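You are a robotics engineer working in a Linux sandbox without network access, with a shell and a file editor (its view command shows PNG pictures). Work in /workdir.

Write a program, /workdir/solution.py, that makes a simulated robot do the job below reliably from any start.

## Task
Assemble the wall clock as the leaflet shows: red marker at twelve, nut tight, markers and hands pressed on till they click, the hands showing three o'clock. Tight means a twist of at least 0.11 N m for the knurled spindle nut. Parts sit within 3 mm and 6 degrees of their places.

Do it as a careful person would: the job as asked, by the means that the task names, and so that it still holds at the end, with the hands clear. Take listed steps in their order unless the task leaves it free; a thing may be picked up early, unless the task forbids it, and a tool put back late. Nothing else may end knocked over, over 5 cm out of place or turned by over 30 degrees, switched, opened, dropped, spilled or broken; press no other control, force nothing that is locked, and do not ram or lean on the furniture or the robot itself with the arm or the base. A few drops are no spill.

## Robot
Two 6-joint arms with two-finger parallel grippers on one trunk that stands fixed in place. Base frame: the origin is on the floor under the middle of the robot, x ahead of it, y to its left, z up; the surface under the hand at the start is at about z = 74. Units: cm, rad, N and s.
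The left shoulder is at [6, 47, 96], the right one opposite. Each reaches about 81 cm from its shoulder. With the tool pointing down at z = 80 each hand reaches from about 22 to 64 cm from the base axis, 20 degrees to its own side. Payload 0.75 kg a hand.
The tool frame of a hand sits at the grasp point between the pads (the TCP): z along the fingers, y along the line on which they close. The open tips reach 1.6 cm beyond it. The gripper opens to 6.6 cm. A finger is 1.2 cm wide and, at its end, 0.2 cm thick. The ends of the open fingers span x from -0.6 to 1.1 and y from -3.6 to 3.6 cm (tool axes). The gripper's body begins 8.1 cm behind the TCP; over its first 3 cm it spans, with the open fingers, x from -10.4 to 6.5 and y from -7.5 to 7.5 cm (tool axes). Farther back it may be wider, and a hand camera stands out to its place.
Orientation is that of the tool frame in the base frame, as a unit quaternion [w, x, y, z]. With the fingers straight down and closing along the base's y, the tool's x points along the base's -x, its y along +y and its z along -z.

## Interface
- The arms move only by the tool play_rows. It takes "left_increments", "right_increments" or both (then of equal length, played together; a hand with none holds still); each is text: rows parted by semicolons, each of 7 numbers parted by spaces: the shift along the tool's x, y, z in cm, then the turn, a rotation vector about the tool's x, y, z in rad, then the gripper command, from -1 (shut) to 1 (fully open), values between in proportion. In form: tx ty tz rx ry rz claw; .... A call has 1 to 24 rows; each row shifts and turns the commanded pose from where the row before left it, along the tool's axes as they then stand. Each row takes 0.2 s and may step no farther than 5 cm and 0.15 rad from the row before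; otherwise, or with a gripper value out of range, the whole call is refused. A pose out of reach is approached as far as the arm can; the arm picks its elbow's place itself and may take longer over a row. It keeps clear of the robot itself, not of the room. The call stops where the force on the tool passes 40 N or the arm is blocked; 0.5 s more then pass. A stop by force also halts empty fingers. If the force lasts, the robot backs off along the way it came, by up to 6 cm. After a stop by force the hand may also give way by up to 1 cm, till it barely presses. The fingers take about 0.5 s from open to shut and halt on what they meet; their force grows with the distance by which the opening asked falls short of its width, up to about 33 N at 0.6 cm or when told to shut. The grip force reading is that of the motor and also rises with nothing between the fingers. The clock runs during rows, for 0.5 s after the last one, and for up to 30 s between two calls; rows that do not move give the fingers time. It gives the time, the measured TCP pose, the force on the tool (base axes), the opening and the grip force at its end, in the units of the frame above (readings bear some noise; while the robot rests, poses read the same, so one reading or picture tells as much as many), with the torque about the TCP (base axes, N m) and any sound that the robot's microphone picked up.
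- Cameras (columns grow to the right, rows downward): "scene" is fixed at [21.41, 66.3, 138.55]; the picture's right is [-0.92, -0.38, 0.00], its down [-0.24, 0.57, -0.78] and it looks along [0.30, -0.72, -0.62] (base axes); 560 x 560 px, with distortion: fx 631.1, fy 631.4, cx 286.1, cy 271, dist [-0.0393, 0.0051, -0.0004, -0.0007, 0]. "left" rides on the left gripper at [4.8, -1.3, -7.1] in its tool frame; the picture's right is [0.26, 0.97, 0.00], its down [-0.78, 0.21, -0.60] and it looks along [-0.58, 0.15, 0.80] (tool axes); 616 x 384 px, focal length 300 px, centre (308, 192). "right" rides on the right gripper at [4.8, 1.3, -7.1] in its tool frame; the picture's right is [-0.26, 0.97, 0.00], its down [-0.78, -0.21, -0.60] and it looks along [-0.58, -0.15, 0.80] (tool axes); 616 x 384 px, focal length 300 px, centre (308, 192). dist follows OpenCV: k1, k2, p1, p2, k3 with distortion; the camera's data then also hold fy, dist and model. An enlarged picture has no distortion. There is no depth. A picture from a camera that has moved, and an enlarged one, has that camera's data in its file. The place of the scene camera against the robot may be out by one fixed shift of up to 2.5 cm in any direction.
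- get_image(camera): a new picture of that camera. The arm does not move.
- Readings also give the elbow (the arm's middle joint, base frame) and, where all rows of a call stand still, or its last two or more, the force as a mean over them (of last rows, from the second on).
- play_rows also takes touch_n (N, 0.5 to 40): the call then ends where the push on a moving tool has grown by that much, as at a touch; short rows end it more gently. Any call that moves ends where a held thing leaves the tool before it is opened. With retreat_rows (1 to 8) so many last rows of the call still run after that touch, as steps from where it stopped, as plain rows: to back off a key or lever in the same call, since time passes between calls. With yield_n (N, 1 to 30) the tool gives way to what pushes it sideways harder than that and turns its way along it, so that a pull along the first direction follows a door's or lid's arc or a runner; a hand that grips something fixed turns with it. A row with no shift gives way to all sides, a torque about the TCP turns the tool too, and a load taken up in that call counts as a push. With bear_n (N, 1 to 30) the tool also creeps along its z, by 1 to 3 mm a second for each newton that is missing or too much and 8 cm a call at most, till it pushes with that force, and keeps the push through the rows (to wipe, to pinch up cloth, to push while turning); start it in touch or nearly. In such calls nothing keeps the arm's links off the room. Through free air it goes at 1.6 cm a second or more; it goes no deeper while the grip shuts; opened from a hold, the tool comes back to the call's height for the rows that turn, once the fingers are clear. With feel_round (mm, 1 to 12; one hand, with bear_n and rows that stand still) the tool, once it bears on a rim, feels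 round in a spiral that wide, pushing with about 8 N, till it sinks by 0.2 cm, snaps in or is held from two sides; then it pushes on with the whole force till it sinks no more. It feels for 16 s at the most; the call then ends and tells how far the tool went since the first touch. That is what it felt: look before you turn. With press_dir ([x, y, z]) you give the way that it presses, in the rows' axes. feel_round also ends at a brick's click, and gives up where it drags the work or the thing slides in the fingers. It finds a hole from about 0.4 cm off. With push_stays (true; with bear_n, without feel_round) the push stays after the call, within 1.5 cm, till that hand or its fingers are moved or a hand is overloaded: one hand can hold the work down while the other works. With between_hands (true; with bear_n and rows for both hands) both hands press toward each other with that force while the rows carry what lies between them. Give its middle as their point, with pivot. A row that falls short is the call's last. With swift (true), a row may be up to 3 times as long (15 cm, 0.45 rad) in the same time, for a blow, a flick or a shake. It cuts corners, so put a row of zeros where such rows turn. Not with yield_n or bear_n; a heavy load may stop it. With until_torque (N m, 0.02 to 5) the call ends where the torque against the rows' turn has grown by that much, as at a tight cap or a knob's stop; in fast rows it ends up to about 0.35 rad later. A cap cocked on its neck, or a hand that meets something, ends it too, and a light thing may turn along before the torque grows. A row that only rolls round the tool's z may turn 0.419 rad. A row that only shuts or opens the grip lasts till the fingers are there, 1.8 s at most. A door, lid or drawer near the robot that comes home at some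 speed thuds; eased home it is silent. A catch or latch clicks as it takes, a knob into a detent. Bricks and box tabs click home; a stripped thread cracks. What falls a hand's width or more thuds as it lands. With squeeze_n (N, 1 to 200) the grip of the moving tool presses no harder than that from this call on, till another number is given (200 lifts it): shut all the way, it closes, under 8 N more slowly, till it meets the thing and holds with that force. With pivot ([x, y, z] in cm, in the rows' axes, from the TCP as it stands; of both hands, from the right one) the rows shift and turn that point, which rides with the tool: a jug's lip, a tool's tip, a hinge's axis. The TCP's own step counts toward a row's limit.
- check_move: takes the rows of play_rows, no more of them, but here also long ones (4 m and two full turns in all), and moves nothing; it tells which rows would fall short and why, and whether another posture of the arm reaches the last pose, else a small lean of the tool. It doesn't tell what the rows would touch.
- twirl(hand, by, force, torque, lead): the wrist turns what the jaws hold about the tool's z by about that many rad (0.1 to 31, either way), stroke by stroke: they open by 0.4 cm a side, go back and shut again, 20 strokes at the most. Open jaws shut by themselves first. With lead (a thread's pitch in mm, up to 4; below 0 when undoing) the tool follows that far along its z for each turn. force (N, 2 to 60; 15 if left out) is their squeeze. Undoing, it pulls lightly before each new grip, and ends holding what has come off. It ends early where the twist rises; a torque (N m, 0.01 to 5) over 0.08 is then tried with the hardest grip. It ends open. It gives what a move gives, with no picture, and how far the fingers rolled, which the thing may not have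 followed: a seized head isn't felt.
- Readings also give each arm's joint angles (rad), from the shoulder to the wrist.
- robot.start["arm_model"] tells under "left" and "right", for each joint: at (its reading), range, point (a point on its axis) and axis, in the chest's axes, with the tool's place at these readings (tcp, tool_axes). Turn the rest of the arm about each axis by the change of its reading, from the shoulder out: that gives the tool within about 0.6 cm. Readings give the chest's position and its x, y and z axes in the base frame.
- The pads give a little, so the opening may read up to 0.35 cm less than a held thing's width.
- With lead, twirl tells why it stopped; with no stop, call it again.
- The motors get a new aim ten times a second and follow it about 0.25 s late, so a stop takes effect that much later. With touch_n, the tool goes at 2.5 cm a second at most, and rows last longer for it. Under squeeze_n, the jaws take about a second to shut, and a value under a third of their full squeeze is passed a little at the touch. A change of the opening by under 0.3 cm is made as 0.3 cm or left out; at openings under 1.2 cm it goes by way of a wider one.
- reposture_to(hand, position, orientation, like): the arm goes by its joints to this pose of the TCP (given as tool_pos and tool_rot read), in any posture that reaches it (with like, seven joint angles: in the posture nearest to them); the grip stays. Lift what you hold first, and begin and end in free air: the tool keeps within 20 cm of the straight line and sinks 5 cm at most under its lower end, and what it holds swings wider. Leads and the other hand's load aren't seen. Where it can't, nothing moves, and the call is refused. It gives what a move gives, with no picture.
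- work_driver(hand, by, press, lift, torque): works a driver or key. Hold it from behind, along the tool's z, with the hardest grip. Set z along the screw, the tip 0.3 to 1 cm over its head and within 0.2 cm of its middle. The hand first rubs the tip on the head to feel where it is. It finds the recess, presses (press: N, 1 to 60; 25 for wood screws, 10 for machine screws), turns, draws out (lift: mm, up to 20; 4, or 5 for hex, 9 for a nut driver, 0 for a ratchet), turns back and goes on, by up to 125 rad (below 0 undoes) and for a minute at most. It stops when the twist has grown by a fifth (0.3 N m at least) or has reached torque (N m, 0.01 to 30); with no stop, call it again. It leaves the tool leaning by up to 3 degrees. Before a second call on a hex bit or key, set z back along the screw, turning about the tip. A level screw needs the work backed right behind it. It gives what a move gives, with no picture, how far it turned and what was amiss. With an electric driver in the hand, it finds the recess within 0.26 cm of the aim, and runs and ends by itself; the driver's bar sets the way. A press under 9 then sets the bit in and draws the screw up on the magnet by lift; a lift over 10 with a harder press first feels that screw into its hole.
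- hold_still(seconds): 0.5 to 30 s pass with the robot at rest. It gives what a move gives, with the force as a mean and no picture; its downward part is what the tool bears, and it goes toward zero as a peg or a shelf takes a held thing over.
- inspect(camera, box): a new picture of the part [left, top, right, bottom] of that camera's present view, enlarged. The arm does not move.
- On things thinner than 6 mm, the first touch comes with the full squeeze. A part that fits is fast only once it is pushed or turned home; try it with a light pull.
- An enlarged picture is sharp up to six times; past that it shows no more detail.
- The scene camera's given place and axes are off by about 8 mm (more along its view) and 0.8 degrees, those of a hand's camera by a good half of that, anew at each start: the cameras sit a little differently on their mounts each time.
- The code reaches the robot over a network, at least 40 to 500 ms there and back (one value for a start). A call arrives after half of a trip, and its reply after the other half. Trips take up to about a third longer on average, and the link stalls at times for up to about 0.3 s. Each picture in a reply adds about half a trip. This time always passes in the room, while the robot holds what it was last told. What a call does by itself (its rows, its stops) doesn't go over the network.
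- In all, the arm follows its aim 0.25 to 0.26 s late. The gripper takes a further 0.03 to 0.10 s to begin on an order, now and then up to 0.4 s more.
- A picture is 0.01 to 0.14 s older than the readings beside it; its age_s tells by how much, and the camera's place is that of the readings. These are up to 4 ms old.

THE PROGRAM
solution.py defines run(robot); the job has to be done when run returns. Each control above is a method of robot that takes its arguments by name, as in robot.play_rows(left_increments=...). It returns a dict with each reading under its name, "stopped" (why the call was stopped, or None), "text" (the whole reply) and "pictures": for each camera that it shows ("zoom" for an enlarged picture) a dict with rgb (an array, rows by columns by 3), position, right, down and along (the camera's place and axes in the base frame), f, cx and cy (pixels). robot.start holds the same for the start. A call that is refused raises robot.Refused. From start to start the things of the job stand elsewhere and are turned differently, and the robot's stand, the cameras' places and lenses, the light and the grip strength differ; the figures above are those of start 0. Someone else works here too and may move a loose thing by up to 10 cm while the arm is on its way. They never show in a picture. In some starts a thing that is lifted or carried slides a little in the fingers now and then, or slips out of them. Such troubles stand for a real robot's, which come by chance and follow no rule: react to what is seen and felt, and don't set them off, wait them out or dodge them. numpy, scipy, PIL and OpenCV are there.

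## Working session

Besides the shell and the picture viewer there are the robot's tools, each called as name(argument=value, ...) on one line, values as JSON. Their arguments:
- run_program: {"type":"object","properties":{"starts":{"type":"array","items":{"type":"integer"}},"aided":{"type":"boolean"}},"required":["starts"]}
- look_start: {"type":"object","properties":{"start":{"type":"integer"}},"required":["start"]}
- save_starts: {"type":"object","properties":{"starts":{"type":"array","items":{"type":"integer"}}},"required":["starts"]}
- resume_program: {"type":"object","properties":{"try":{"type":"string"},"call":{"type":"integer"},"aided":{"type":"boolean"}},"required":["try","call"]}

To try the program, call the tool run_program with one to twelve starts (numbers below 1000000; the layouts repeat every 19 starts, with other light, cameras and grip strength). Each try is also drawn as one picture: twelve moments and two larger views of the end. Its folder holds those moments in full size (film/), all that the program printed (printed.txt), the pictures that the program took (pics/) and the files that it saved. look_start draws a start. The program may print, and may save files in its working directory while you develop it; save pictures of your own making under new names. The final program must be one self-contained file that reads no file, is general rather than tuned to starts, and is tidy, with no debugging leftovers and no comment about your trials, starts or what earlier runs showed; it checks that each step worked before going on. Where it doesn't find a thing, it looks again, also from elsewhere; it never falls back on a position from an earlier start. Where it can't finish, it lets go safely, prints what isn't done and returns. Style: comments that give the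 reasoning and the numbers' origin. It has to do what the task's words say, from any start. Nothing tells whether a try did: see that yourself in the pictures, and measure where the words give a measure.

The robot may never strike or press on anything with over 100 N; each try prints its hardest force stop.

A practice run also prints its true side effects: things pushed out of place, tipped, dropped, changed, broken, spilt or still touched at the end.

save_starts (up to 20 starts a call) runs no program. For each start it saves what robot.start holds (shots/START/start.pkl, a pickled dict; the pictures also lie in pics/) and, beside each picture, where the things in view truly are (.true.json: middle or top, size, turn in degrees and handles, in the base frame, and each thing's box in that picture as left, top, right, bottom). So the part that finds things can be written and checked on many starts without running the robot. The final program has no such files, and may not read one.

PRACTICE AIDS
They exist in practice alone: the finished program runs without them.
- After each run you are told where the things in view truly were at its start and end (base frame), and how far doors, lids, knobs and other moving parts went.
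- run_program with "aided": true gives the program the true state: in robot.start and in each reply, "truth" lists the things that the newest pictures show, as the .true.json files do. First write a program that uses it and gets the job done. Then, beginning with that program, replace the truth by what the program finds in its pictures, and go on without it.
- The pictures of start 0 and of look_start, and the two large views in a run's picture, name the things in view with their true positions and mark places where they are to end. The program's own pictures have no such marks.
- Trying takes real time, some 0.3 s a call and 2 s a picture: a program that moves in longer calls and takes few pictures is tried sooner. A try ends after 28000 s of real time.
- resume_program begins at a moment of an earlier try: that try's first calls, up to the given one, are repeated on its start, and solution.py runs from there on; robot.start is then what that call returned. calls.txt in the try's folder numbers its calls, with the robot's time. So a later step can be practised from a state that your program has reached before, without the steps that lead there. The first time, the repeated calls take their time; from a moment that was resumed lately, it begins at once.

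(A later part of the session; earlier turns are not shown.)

```bash
cd /workdir; cat dev/src/10_geometry.py dev/src/20_shapes.py dev/src/30_view.py
```

```text
"""Assemble the wall clock as its leaflet shows.

The arms' readings are off by degrees, and the parts fit within millimetres.
So the program first calibrates both arms against the dial, and then finds the
parts by fitting their outlines to the hand cameras' pictures. Each part is
seen again before it is taken, measured in the fingers, steered into its place
and checked: by its click, by the twist it takes, or in a picture. After a
mishap the part is set down or searched for, and the step is tried again.
"""

import re
from contextlib import suppress
from itertools import islice

import cv2
import numpy as np
from scipy.optimize import least_squares
from scipy.spatial.transform import Rotation

UP = np.array([0.0, 0.0, 1.0])
rad, deg, norm = np.radians, np.degrees, np.linalg.norm


class Trouble(Exception):
    """A step did not work; the caller looks again and has another go."""


# --------------------------------------------------------------------------
# Poses: 4 x 4 matrices, in cm
# --------------------------------------------------------------------------

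def pose(p=(0, 0, 0), R=None):
    T = np.eye(4)
    T[:3, 3] = p
    if R is not None:
        T[:3, :3] = R
    return T


def turn(axis, angle):
    """A turn by `angle` degrees about axis 0, 1 or 2."""
    c, s = np.cos(rad(angle)), np.sin(rad(angle))
    i, j = (axis + 1) % 3, (axis + 2) % 3
    T = np.eye(4)
    T[i, i], T[i, j], T[j, i], T[j, j] = c, -s, s, c
    return T


def twist(x):
    """The pose with shift x[:3] and rotation vector x[3:]."""
    return pose(x[:3], Rotation.from_rotvec(x[3:]).as_matrix())


def untwist(T):
    return np.r_[T[:3, 3], Rotation.from_matrix(T[:3, :3]).as_rotvec()]


def inv(T):
    return pose(-T[:3, :3].T @ T[:3, 3], T[:3, :3].T)


def apply(T, points):
    return np.asarray(points, float) @ T[:3, :3].T + T[:3, 3]


def shifted(T, by):
    return pose(by) @ T


def raised(T, by):
    return shifted(T, UP * by)


def heading(v):
    return deg(np.arctan2(v[1], v[0]))


def wrap(angle, period=360):
    return (angle + period / 2) % period - period / 2


def angle_between(a, b):
    return deg(np.arccos(np.clip(a @ b / norm(a) / norm(b), -1, 1)))


def pointing(yaw, tilt=0.0, lean=0.0):
    """Fingers down, the camera on the side away from heading `yaw`.

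    With tilt > 0 the fingers point ahead along that heading, which brings the
    camera low; with tilt < 0 the block opposite the camera comes low. `lean`
    tips the closing line out of the level.
    """
    return turn(2, yaw) @ turn(0, lean) @ turn(1, 180 - tilt)


def box(x, y, z):
    return np.array([[a, b, c] for a in x for b in y for c in z], float)


def drum(*rings):
    """Points of a convex turned piece, from (radius, z) rings."""
    a = np.linspace(0, 2 * np.pi, 40, endpoint=False)
    return np.vstack([np.c_[r * np.cos(a), r * np.sin(a), z + 0 * a] for r, z in rings])
# --------------------------------------------------------------------------
# Shapes, as convex pieces; all measured in enlarged pictures
# --------------------------------------------------------------------------

DIAL_RADIUS, DIAL_HEIGHT, SOCKET_RING = 11.0, 2.6, 9.0
PEG = 1.0                     # the length of a marker's peg
PROUD = 0.3                   # markers and hands rest this high over their seats till they are pressed

# Hue (degrees from red) and saturation of the parts under white light.
HUES = {"red": (0, 0.75), "orange": (22, 0.68), "brass": (41, 0.53), "yellow": (49, 0.65),
        "green": (128, 0.43), "teal": (178, 0.5), "blue": (-135, 0.62), "wood": (34, 0.18)}
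EDGE = 0.15                   # a clear edge: this fall in likeness within two pixels
# Outline scores from which a shape counts as seen: anywhere, and where it is expected.
SURE, LIKELY = 0.68, 0.52


def block(*rings):
    """Points of a convex square piece, from (half width, z) rings."""
    return np.vstack([box([-half, half], [-half, half], [z]) for half, z in rings])


def blade(*stations):
    """Points of a clock hand's blade, from (x, half width) stations."""
    return np.vstack([box([x], [-half, half], [0.1, 0.25]) for x, half in stations])


# A marker's origin is under its head, that of the others under the middle of
# the hole; z is up when fitted, and the hands point along x.
SHAPES = {
    "round": [drum((0.75, 0), (0.8, 0.05), (0.8, 1.25), (0.65, 1.4)),
              drum((0.3, -1.0), (0.39, -0.9), (0.39, 0))],
    "square": [block((0.8, 0), (0.9, 0.1), (0.9, 1.33), (0.83, 1.4)),
               block((0.4, -1.0), (0.49, -0.9), (0.49, 0))],
    "rosette": [drum((2.2, 0), (2.2, 0.7), (2.1, 0.8))],
    "nut": [drum((1.08, 0), (1.18, 0.1), (1.18, 0.85), (1.08, 0.95))],
    "hour hand": [drum((0.7, 0), (0.7, 0.9)), blade((0, 0.46), (4.2, 0.3), (5.0, 0.01)),
                  blade((-1.9, 0.35), (0, 0.35))],
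    "minute hand": [drum((0.7, 0), (0.7, 1.1), (0.6, 1.2)), blade((0, 0.36), (6.8, 0.24), (7.6, 0.01)),
                    blade((-2.0, 0.27), (0, 0.27))],
}


def fingers(width, length=3.0):
    """The fingers' last cm in the grip frame (origin between the very tips)."""
    bulge = 0.19 if length <= 3 else 0.34
    return [np.vstack([box([-0.5, 0.5], side * (width / 2 + np.array([-0.01, 0.16])), [0]),
                       box([-0.5 - 0.353 * length, 0.5 + bulge * length],
                           side * (width / 2 + np.array([0.097 * length, 0.16 + 0.452 * length])),
                           [-length])]) for side in (-1, 1)]


def skin(corners_a, corners_b, step):
    """Points `step` apart over the faces of a piece that tapers from one outline to another."""
    def ring(corners):
        return np.vstack([np.linspace(a, b, int(norm(b - a) / step) + 1, endpoint=False)
                          for a, b in zip(corners, np.roll(corners, -1, 0))])
    rings = int(norm(corners_b - corners_a, axis=1).max() / step) + 2
    return np.vstack([ring(corners) for corners in np.linspace(corners_a, corners_b, rings)])


def bar(outline, half, step=1.2):
    """The skin of a bar along y, from its outline in x and z."""
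    return skin(*(np.array([[x, y, z] for x, z in outline]) for y in (-half, half)), step)


# The gripper's bulk, measured in the scene camera's pictures: the camera, the
# fingers' rail, the block that stands out opposite the camera, and the wrist.
BODY = np.vstack([bar([(3.4, -8.0), (5.2, -8.6), (6.2, -9.8), (4.6, -11)], 3.5),
                  bar([(2.7, -9), (-2.2, -9), (-2.2, -12), (2.7, -12)], 7.5, 2),
                  bar([(-2.2, -9.6), (-10.7, -11.1), (-12.3, -13.7), (-8, -15.8)], 2.3),
                  bar([(4, -17), (-4, -17), (-4, -26), (4, -26)], 4, 4)])
FINGER = np.vstack([skin(*fingers(0)[1].reshape(2, 4, 3)[:, [0, 1, 3, 2]], 0.3),
                    skin(*np.array([[[x, y, z] for x, y in ((x0, y0), (x0, y1), (x1, y1), (x1, y0))]
                                    for x0, x1, y0, y1, z in ((-1.6, 1.1, 0.3, 1.5, -3),
                                                              (-3.1, 2.7, 0.6, 2.9, -6.7))]), 0.7)])


def finger_skin(width):
    one = FINGER + [0, width / 2, 0]
    return np.vstack([one, one * [1, -1, 1]])
# --------------------------------------------------------------------------
# Pictures, and fitting the outline of a known shape to them
# --------------------------------------------------------------------------

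class View:
    """A picture, the pose of its camera, and the pixels that the hand hides."""

    def __init__(self, picture, camera, white=1.0):
        self.rgb, self.white = picture["rgb"], white
        self.f = picture["f"]
        # The given centre counts from the picture's edge, arrays from the
        # middle of the first pixel.
        self.centre = np.array([picture["cx"], picture["cy"]]) - 0.5
        self.camera = camera
        self.hidden = np.zeros(self.rgb.shape[:2], np.uint8)
        self.screens = []         # slabs behind which an outline can't be seen
        self.maps = {}

    def project(self, points):
        c = (np.asarray(points) - self.camera[:3, 3]) @ self.camera[:3, :3]
        return c[..., :2] / np.maximum(c[..., 2:], 0.3) * self.f + self.centre

    def on_plane(self, uv, plane):
        """Where pixels' rays meet z = 0 of the frame `plane`, in that frame."""
        T = inv(plane) @ self.camera
        uv = (np.atleast_2d(uv) - self.centre) / self.f
        rays = np.c_[uv, np.ones(len(uv))] @ T[:3, :3].T
        return T[:3, 3] - rays * T[2, 3] / np.minimum(rays[:, 2:], -1e-3)

    def cover(self, pieces, T, margin):
        """The mask of convex pieces at pose T, grown by `margin` pixels."""
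        mask = np.zeros_like(self.hidden)
        for piece in pieces:
            hull = cv2.convexHull(np.round(self.project(apply(T, piece))).astype(np.int32))
            cv2.fillConvexPoly(mask, hull, 1)
            if margin >= 1:
                cv2.polylines(mask, [hull], True, 1, int(2 * margin))
        return mask

    def shows(self, uv):
        u, v = np.round(np.atleast_2d(uv)).astype(int).T
        h, w = self.hidden.shape
        inside = (u > 1) & (v > 1) & (u < w - 2) & (v < h - 2)
        return inside & (self.hidden[v.clip(0, h - 1), u.clip(0, w - 1)] == 0)

    def flat(self, plane, half, scale, image=None):
        """The picture laid onto a square of `plane`, and where that is valid.

        Columns follow the plane's x and rows its -y, `scale` pixels to the cm.
        """
        n = int(2 * half * scale)
        x, y = np.meshgrid(np.arange(n) / scale - half, half - np.arange(n) / scale)
        uv = self.project(apply(plane, np.dstack([x, y, 0 * x]))).astype(np.float32)
        image = self.rgb if image is None else image
        return (cv2.remap(image, uv, None, cv2.INTER_LINEAR),
                cv2.remap(1 - self.hidden, uv, None, cv2.INTER_NEAREST))

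    def smooth(self):
        """The picture with the light's tint and the worst of the grain taken out."""
        if "smooth" not in self.maps:
            self.maps["smooth"] = cv2.GaussianBlur(np.float32(self.rgb / self.white), (0, 0), 0.8)
        return self.maps["smooth"]

    def likeness(self, colour):
        """Per pixel, about 1 on a thing of this colour and 0 on the board."""
        if colour not in self.maps:
            rgb = self.smooth()
            grey = rgb.mean(2)
            if colour == "black":
                # By ratio, so that an edge counts the same in shadow.
                like = -np.log((grey + 8) / np.median(grey[self.hidden == 0] + 8))
            else:
                hue, saturation = HUES[colour]
                tint = rgb @ (np.array([2, -1, -1]) / 6 ** 0.5 + 1j * np.array([0, 1, -1]) / 2 ** 0.5)
                tint *= np.exp(-1j * rad(hue)) / (grey + 20) / saturation
                like = np.maximum(tint.real - 1.5 * np.abs(tint.imag), 0)
            self.maps[colour] = like.astype(np.float32)
        return self.maps[colour]


def outline(view, pieces, T, step=3.0):
    """Visible points of a shape's outline (its own frame), pixels and normals."""
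    hulls = []
    for piece in pieces:
        uv = view.project(apply(T, piece))
        ring = cv2.convexHull(uv.astype(np.float32), returnPoints=False)[:, 0]
        side = np.roll(uv[ring], -1, 0) - uv[ring]
        length = norm(side, axis=1) + 1e-9
        hulls.append((piece[ring], uv[ring], length, side[:, ::-1] * [1, -1] / length[:, None]))
    found = []
    for k, (corners, _, length, normals) in enumerate(hulls):
        ends = np.cumsum(length)
        at = np.arange(step / 2, min(ends[-1], 4000), step)
        i = np.searchsorted(ends, at)
        share = 1 - (ends[i] - at) / length[i]
        points = corners[i] + share[:, None] * (np.roll(corners, -1, 0)[i] - corners[i])
        uv, n = view.project(apply(T, points)), normals[i]
        keep = view.shows(uv)
        if view.screens:
            sight = np.linspace(apply(T, points), view.camera[:3, 3], 60)[1:5].reshape(-1, 3)
            keep &= signed_distance(*gaps(sight, view.screens)).min(0).reshape(4, -1).min(0) > 0
        for j, (_, other, _, out) in enumerate(hulls):
            if j != k:
                keep &= ((uv + 2 * n) @ out.T - (other * out).sum(1)).max(1) > 0
        found.append(np.c_[points, uv, n][keep])
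    found = np.vstack(found)
    return found[:, :3], found[:, 3:5], found[:, 5:]


def falls(image, uv, normals, reach):
    """How far the image falls within two pixels, at each pixel within `reach` along the normals."""
    steps = np.arange(-reach - 1, reach + 2)
    at = (uv[:, None] + steps[:, None] * normals[:, None]).astype(np.float32)
    values = cv2.remap(image, at, None, cv2.INTER_LINEAR, borderMode=cv2.BORDER_REPLICATE)
    return values[:, :-2] - values[:, 2:]


def find_edges(view, colour, uv, normals, reach):
    """How far along the normals the colour ends, and how clearly (0 to 1)."""
    profile = falls(view.likeness(colour), uv, normals, reach)
    k = (profile * (1 - 0.5 * (np.arange(-reach, reach + 1) / reach) ** 2)).argmax(1)
    each = np.arange(len(k))
    # Likeness is not linear in the light, which shifts its edges by a pixel;
    # the steepest change in the picture itself is the true place.
    steep = norm(falls(view.smooth(), uv + (k - reach)[:, None] * normals, normals, 3), axis=2)
    j = steep[:, 1:-1].argmax(1) + 1
    a, b, c = (steep[each, j + d] for d in (-1, 0, 1))
    between = np.clip((a - c) / np.minimum(2 * (a - 2 * b + c), -1e-6), -1, 1)
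    return k - reach + j - 3 + between, np.clip(profile[each, k] / EDGE, 0, 1)


def outline_score(sights, colour, T):
    """The share of the outline (0 to 1) that lies on an edge of that colour."""
    hits = []
    for view, pieces in sights:
        _, uv, normals = outline(view, pieces, T)
        if len(uv):
            hits += list(np.clip(falls(view.likeness(colour), uv, normals, 2).max(1) / EDGE, 0, 1))
    # A short stretch of outline fits many things.
    return np.sum(hits) / max(len(hits), 60)


def align(view, pieces, colour, T):
    """Slide a shape, level and by up to 1 cm, to where its outline best parts the colour from its ground.

    Gives that contrast and pose; good to a millimetre, so a start for fit_outline().
    """
    _, uv, normals = outline(view, pieces, T, 10)
    if not len(uv):
        return 0, T
    moves = box(*[np.linspace(-1, 1, 21)] * 2, [0])
    at = uv + (view.project(T[:3, 3] + moves) - view.project(T[:3, 3]))[:, None]
    band = 0.12 * view.f / norm((T - view.camera)[:3, 3]) * normals
    like = np.where(view.hidden, np.nan, view.likeness(colour))
    inner, outer = (cv2.remap(like, np.float32(at + side * band), None, cv2.INTER_NEAREST, borderValue=np.nan)
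                    for side in (-1, 1))
    contrast = np.nansum(np.clip((inner - outer) / (2 * EDGE), -1, 1), axis=1) / max(len(uv), 20)
    return contrast.max(), shifted(T, moves[contrast.argmax()])


def fit_outline(sights, colour, T, slack, reaches=(10, 7, 4, 3, 2), prior=None):
    """Move a shape from pose T till its outline lies on the pictures' edges.

    `sights` are pairs of a view and the convex pieces that it shows. `slack`
    tells how far it is expected to be from `prior` (T if not given): three
    shifts in cm and three turns in degrees, about the axes of the frame that
    T is given in. Gauss-Newton, with wrong edges weighted down.
    """
    slack = np.r_[slack[:3], rad(slack[3:])] + 1e-5
    prior = T if prior is None else prior
    for reach in reaches:
        off = np.r_[T[:3, 3] - prior[:3, 3], untwist(T @ inv(prior))[3:]]
        rows, wanted, weights = [], [], []
        for view, pieces in sights:
            points, uv, normals = outline(view, pieces, T)
            if not len(uv):
                continue
            offsets, clear = find_edges(view, colour, uv, normals, reach)
            wanted.append(offsets)
            # Neighbouring points share their errors: 40 count as independent.
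            weights.append(clear ** 2 * min(1, 40 / len(uv)))
            arms = points @ T[:3, :3].T
            moves = [e + 0 * arms for e in np.eye(3)] + [np.cross(e, arms) for e in np.eye(3)]
            rows.append(np.stack([((view.project(arms + T[:3, 3] + 1e-3 * m) - uv) * normals).sum(1)
                                  for m in moves], 1) * 1e3)
        if not rows:
            break
        J, e, w = np.vstack(rows), np.concatenate(wanted), np.concatenate(weights)
        x = np.zeros(6)
        for spread in (reach, reach / 2, reach / 4, reach / 4):
            trust = w / (1 + ((e - J @ x) / spread) ** 2) ** 2
            x = np.linalg.solve((J.T * trust) @ J + np.diag(slack ** -2),
                                (J.T * trust) @ e - off / slack ** 2)
        T = pose(T[:3, 3] + x[:3], twist(x)[:3, :3] @ T[:3, :3])
    return T
```

```bash
cd /workdir; cat dev/src/40_arm.py dev/src/45_room.py
```

```text
# --------------------------------------------------------------------------
# The arms
# --------------------------------------------------------------------------

# Link lengths and the upper arm's kink, from robot.start["arm_model"].
UPPER, KINK, FORE, HAND = np.hypot(30, 6), np.arctan2(6, 30), 30.0, 20.0

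# The joints' ranges less a margin, narrowed so that the elbow never gets
# straight (0.2) nor the wrist flat (0): there the arm no longer follows.
JOINT_LOW = np.array([-2.0, -1.7, 0.5, -2.3, 0.33, -2.9])
JOINT_HIGH = np.array([2.0, 1.15, 2.95, 2.3, 2.08, 2.9])

ROW_SHIFT, ROW_TURN = 4.0, 0.14       # a row may step 5 cm and 0.15 rad
FULL_WIDTH = 6.6
TOUCH = 9.0                           # N; on the way down friction alone reads up to 7
SHOULDER = np.eye(6)[1]               # this way the shoulder lowers the arm
STICKING = 0.05                       # rad; it rises only once its command is this far ahead
# N m per rad that a joint lags its command, measured with the fingertips on the table.
STIFFNESS = np.array([300, 220, 450, 150, 280, 100])


def forward(shoulder, q):
    q = deg(q)
    T = pose(shoulder) @ turn(2, q[0]) @ turn(1, q[1] + deg(KINK)) @ pose(UP * UPPER)
    T = T @ turn(1, q[2] - deg(KINK)) @ pose(UP * FORE)
    return T @ turn(2, q[3]) @ turn(1, q[4]) @ turn(2, q[5]) @ pose(UP * HAND)


def inverse(shoulder, T):
    """Joint angles for one pose or many, elbow up; out of reach it comes out straight."""
    x, y, z = (T[..., :3, 3] - HAND * T[..., :3, 2] - shoulder).T
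    swing, out = np.arctan2(y, x), np.hypot(x, y)
    far = np.hypot(out, z)
    upper = np.arctan2(out, z) - np.arccos(np.minimum(1, (UPPER ** 2 + far ** 2 - FORE ** 2) / (2 * UPPER * far)))
    fore = np.arctan2(out - UPPER * np.sin(upper), z - UPPER * np.cos(upper))
    # M is the tool's orientation in the forearm's axes.
    M = Rotation.from_euler("ZY", np.array([swing, fore]).T).inv().as_matrix() @ T[..., :3, :3]
    return np.array([swing, upper - KINK, fore - upper + KINK, np.arctan2(M[..., 1, 2], M[..., 0, 2]),
                     np.arccos(M[..., 2, 2].clip(-1, 1)), np.arctan2(M[..., 2, 1], -M[..., 2, 0])]).T


class Arm:
    """One arm, told where its fingertips are truly to go.

    The readings are off by some degrees. They are put right by `errors`: six
    joint offsets, a shift of the shoulder and the camera's seat on the wrist,
    which calibrate() finds. `eye` is the camera's pose in the grip frame: the
    tool's axes, with the origin between the ends of the fingers.
    """

    def __init__(self, robot, side):
        self.robot, self.side = robot, side
        self.sign = 1 if side == "left" else -1
        self.shoulder = np.add(robot.start["chest position"], robot.start["arm_model"][side]["point"][1])
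        self.errors = np.zeros(15)
        self.claw, self.parked = 1.0, False
        self.clicked, self.catches = False, 0
        self.take(robot.start)
        self.aim, self.anchored = self.tool, False
        self.sag = 0.0            # how far the shoulder hangs below its command on the way down
        self.mount = inv(self.tool) @ self.camera_of(robot.start["pictures"][side])
        # The brightest third of the first picture is mostly the white table.
        rgb = robot.start["pictures"][side]["rgb"].astype(float)
        light = rgb[rgb.mean(2) > np.percentile(rgb.mean(2), 70)]
        self.white = np.median(light / light.mean(1, keepdims=True), axis=0)
        self.eye = shifted(self.mount, [-0.2, 0, -1.55])

    def take(self, reply):
        self.reply = reply
        w, x, y, z = reply[self.side + "_tool_rot"]
        self.tool = pose(reply[self.side + "_tool_pos"], Rotation.from_quat([x, y, z, w]).as_matrix())
        self.width = reply[self.side + "_gripper_width"]
        self.force = np.array(reply[self.side + "_force"])
        self.twist = -np.dot(reply[self.side + "_wrist_torque"], self.tool[:3, 2])
        self.listen(reply)

    def listen(self, reply):
        """A catch snaps as it takes a part, and pops if it lets go again."""
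        for sound in re.findall("snap|click|pop", " ".join(re.findall("heard: .*", reply["text"]))):
            self.clicked = sound != "pop"
            self.catches += 1 if self.clicked else -1

    @staticmethod
    def camera_of(picture):
        axes = np.c_[picture["right"], picture["down"], picture["along"]]
        return pose(picture["position"], Rotation.from_matrix(axes).as_matrix())

    def posture(self):
        return inverse(self.shoulder, self.tool)

    def command(self):
        return inverse(self.shoulder, self.aim)

    def lag(self):
        return self.command() - self.posture()

    def astray(self):
        """Whether it is farther from its command than friction explains, in free air.

        The robot silently cuts short a command that comes too near itself.
        """
        return np.abs(self.lag() + 0.03 * SHOULDER).max() > 0.045

    def camera(self, q=None, errors=None):
        """Where the camera truly is, now or at the joint readings q."""
        q = self.posture() if q is None else q
        e = self.errors if errors is None else errors
        return forward(self.shoulder + e[6:9], q + e[:6]) @ twist(e[9:]) @ self.mount

    def grip(self, q=None):
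        return self.camera(q) @ inv(self.eye)

    def roll_axis(self):
        """Where the last joint's axis passes between the pads, in the grip frame."""
        tool = self.eye @ inv(twist(self.errors[9:]) @ self.mount)
        return tool[:3, 3] - tool[:3, 2] * (tool[2, 3] + 0.3)

    def joints(self, grip):
        """The joint readings that bring the grip frame to this pose."""
        e = self.errors
        tool = grip @ self.eye @ inv(twist(e[9:]) @ self.mount)
        return inverse(self.shoulder + e[6:9], tool) - e[:6]

    def reaches(self, grips):
        q = self.joints(grips)
        return ((q > JOINT_LOW) & (q < JOINT_HIGH)).all(-1)

    def strain(self, grips, hover):
        """How awkward it is to work at these poses, coming from `hover` cm above.

        Near a straight elbow or a flat wrist a small step takes a large turn
        of the joints, and the hand jumps by millimetres.
        """
        cost = 0.2 * (1 - grips[..., 2, 2] ** 2)
        for poses in (grips, raised(grips, hover)):
            _, _, elbow, _, wrist, roll = self.joints(poses).T
            cost = cost + np.where(self.reaches(poses), 2 * np.maximum(1.0 - elbow, 0)
                                   + 2 * np.maximum(0.65 - wrist, 0) + 0.02 * np.abs(roll), np.inf)
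        return cost

    def play(self, aims, **options):
        """Command these tool poses, a row each; False if that was stopped."""
        rows = []
        for aim in aims:
            step = untwist(inv(self.aim) @ aim)
            most = 0.41 if norm(step[:5]) < 1e-6 else 0.148       # a pure roll may be longer
            for left in range(int(max(norm(step[:3]) / 4.9, norm(step[3:]) / most)) + 1, 0, -1):
                step = untwist(inv(self.aim) @ aim) / left
                rows.append(" ".join(f"{v:.5f}" for v in [*step, self.claw]))
                self.aim = self.aim @ twist(step)
        for first in range(0, len(rows), 24):
            text = ";".join(rows[first:first + 24])
            self.take(self.robot.play_rows(**{self.side + "_increments": text}, **options))
            # The hardest push leaves a joint 0.1 rad behind.
            if self.reply["stopped"] or np.abs(self.lag()).max() > 0.15:
                self.aim, self.anchored = self.tool, False
                return False
        return True

    def follow(self, aims):
        if not self.play(aims):
            raise Trouble(f"the {self.side} arm was held back ({self.reply['stopped'] or 'by its own limits'})")

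    def anchor(self):
        """Rows add to a command that can't be read; in free air, set it outright."""
        if self.astray():
            self.aim, self.anchored = self.tool, False
        if not self.anchored:
            x, y, z, w = Rotation.from_matrix(self.aim[:3, :3]).as_quat()
            with suppress(self.robot.Refused):
                self.take(self.robot.reposture_to(hand=self.side, position=self.aim[:3, 3].tolist(),
                                                  orientation=[w, x, y, z],
                                                  like=self.reply[self.side + "_joint angles"]))
                self.anchored = True

    def swing(self, stops):
        """Go by the joints through these postures, so the wrist never turns over."""
        path = []
        for a, b in zip(stops, stops[1:]):
            for n in range(2, 100):
                aims = [forward(self.shoulder, q) for q in np.linspace(a, b, n)]
                steps = np.array([untwist(inv(p) @ q) for p, q in zip(aims, aims[1:])])
                if norm(steps[:, :3], axis=1).max() < ROW_SHIFT and norm(steps[:, 3:], axis=1).max() < ROW_TURN:
                    break
            path += aims[1:]
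        self.follow(path + path[-1:])

    def slide(self, grip):
        """Go to a pose close by, and arrive with the shoulder on its way down.

        The command moves by what is still missing, so that whatever the soft
        joints lag behind it is made good.
        """
        start, wanted = self.command(), self.joints(grip)
        goal = start + wanted - self.posture()
        goal[1] = wanted[1] - self.sag
        if wanted[1] < self.posture()[1] - 0.004:
            self.swing([start, start - STICKING * SHOULDER, goal - 1.2 * STICKING * SHOULDER, goal])
        else:
            self.swing([start, (start + goal) / 2, goal])

    def lift(self, by):
        """Go straight up. The shoulder gets its lead first, or the other joints would drag the hand sideways."""
        lead = -STICKING * norm((self.tool[:3, 3] - self.shoulder)[:2]) / 55
        return self.play([forward(self.shoulder, inverse(self.shoulder, raised(self.tool, h)) + lead * SHOULDER)
                          for h in np.linspace(0, by, int(by / 0.7) + 2)])

    def steer(self, grip, point, height):
        """One step down toward `height` above a pose, and to right over it.

        What counts is where `point` (grip frame) gets to. Its last millimetres
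        sideways are made by the wrist alone, whose joints stick the least; and
        the hand never goes up, as the shoulder would not follow.
        """
        miss = apply(grip, point) - apply(self.grip(), point)
        sink = min(miss[2] + height, 0)
        miss[2] = 0
        if norm(miss) > 0.4:
            return self.slide(raised(grip, self.height_over(grip, point) + sink / 2))
        wrist, along = self.aim[:3, 3] - HAND * self.aim[:3, 2], self.aim[:3, 2]
        miss[2] = -miss @ along / min(along[2], -0.6)
        spin = Rotation.from_rotvec(np.cross(along, miss) / (HAND + 1.5 + point[2])).as_matrix()
        n = int(-sink / 0.5) + 1
        self.follow([pose(wrist + k / n * sink * UP, spin) @ shifted(self.aim, -wrist) for k in range(1, n + 1)])

    def lower(self, grip, point, height=0.0, within=0.17):
        """Come down to `height` over a pose, and `within` cm beside it; False if it met something first.

        The shoulder moves in jumps of up to 0.45 cm, so the last step is made
        no shorter than that, and the last 0.15 cm are not insisted on.
        """
        for _ in range(12):
            left = self.height_over(grip, point) - height
            if self.force[2] > TOUCH or left < 0.15 and self.off_line(grip, point) < within:
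                break
            stay = left if left < 0.15 else 0 if left < 0.9 else max(0.55, 0.45 * left)
            self.steer(grip, point, height + stay)
        return self.height_over(grip, point) - height < 0.25

    def roll(self, angle, step, **options):
        """Let the fingers go where `claw` says, then turn the last joint alone; False if stopped."""
        n = int(abs(angle) / step) + 1
        return self.play([self.aim @ turn(2, deg(angle) * k / n) for k in range(n + 1)], **options)

    def push(self, force):
        """One step toward pushing straight down with `force` N.

        A command that simply lies lower would shove sideways nearly as hard,
        so each joint is given the lead that its share of the force calls for.
        """
        q, tip = self.posture(), [0, 0, 1.5]
        levers = np.array([apply(forward(self.shoulder, q + d), tip) - apply(forward(self.shoulder, q), tip)
                           for d in np.eye(6) * 1e-4]) / 1e-2
        lead = 0.8 * levers @ (self.force - force * UP) / STIFFNESS
        return self.play([forward(self.shoulder, self.command() + lead)] * 2)

    def height_over(self, grip, point):
        return (apply(self.grip(), point) - apply(grip, point))[2]

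    def off_line(self, grip, point):
        return norm((apply(self.grip(), point) - apply(grip, point))[:2])

    def set_claw(self, width):
        self.claw = float(np.clip(2 * width / FULL_WIDTH - 1, -1, 1))

    def open_to(self, width, **options):
        self.set_claw(width)
        self.play([self.aim], **options)

    def look(self, points=None):
        """A picture; with `points`, enlarged round them if that is worth it."""
        part = None
        if points is not None:
            picture = self.robot.start["pictures"][self.side]
            size = np.array(picture["rgb"].shape[1::-1])
            uv = View(picture, self.camera()).project(points)
            # Past six times an enlargement shows no more.
            half = size / 2 * np.clip(np.max(np.ptp(uv, axis=0) / size), 1 / 6, 1)
            middle = np.clip((uv.min(0) + uv.max(0)) / 2, half, size - half)
            if half[0] < 0.45 * size[0]:
                part = [int(round(v)) for v in (*(middle - half), *(middle + half))]
        reply = self.robot.inspect(camera=self.side, box=part) if part else self.robot.get_image(camera=self.side)
        picture = reply["pictures"]["zoom" if part else self.side]
        self.listen(reply)
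        # The arm creeps, so the picture's own pose is the better reading.
        self.tool = self.camera_of(picture) @ inv(self.mount)
        view = View(picture, self.camera(), self.white)
        view.posture = self.posture()
        view.hidden = view.cover(fingers(self.width, 6.7), self.grip(), view.f / 150)
        return view

    def facing(self, point, distance, yaw, tilt, above=0.0):
        """The grip pose from which the camera sees `point` that far off.

        The point comes `above` degrees over the picture's middle, where the
        fingers hide less.
        """
        T = pointing(yaw, tilt)
        ray = apply(self.eye, distance * np.array([0, -np.sin(rad(above)), np.cos(rad(above))]))
        return pose(point - T[:3, :3] @ ray, T[:3, :3])

    def find_fingers(self):
        """Measure `eye` from the fingers' outline at three openings; False if that isn't clear."""
        sights = []
        for width in (1.6, 4.0, FULL_WIDTH):
            self.open_to(width)
            self.play([self.aim] * 2)
            view = self.look(apply(self.grip(), box([-2, 2], [-4.5, 4.5], [0])))
            view.camera, view.hidden = self.eye, 0 * view.hidden
            sights.append((view, fingers(self.width)))
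        # The camera sits up to 0.8 cm off its drawing, so begin all round.
        fits = [fit_outline(sights, "black", pose([x, y, 0]), [1, 1, 1, 1, 1, 1], (30, 16, 8), np.eye(4))
                for x in (-0.6, 0, 0.6) for y in (-0.6, 0, 0.6)]
        T = max(fits, key=lambda T: outline_score(sights, "black", T))
        T = fit_outline(sights, "black", T, [1, 1, 1, 1, 1, 1], prior=np.eye(4))
        if outline_score(sights, "black", T) < SURE:
            return False
        self.eye = inv(T) @ self.eye
        return True
# --------------------------------------------------------------------------
# What is in the way
# --------------------------------------------------------------------------

def slab(T, half_x, half_y, radius=0.0):
    """An obstacle: all that lies under a rounded rectangle in the plane z = 0 of T."""
    return np.r_[inv(T)[:3].ravel(), half_x, half_y, radius]


def bounds(points):
    """The level slab that holds these points: round or square, whichever is smaller."""
    flat, top = np.float32(points[:, :2]), points[:, 2].max()
    middle, radius = cv2.minEnclosingCircle(flat)
    (x, y), (length, width), yaw = cv2.minAreaRect(flat)
    if np.pi * radius ** 2 < length * width:
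        return slab(pose([*middle, top]), 0, 0, radius)
    return slab(pose([x, y, top]) @ turn(2, yaw), length / 2, width / 2)


def gaps(points, slabs):
    """For each slab and point, how far the point is beside it and over it."""
    slabs = np.array(slabs)
    frames = slabs[:, :12].reshape(-1, 3, 4)
    x, y, over = (frames[:, :, :3] @ np.atleast_2d(points).T + frames[:, :, 3:]).swapaxes(0, 1)
    u, v = np.abs(x) - slabs[:, 12:13], np.abs(y) - slabs[:, 13:14]
    return signed_distance(u, v) - slabs[:, 14:], over


def signed_distance(u, v):
    """How far a point lies outside the corner u, v < 0; below 0 inside it."""
    return np.sqrt(np.maximum(u, 0) ** 2 + np.maximum(v, 0) ** 2) + np.minimum(np.maximum(u, v), 0)


def clearance(points, slabs):
    """The least distance from the points to the slabs; below 0 inside one."""
    return signed_distance(*gaps(points, slabs)).min()


def ground(point, slabs, margin=0.0):
    """The height of the highest slab, grown by `margin`, at a point's x and y."""
    beside, over = gaps(point, slabs)
    return point[2] - over[beside < margin].min()
```

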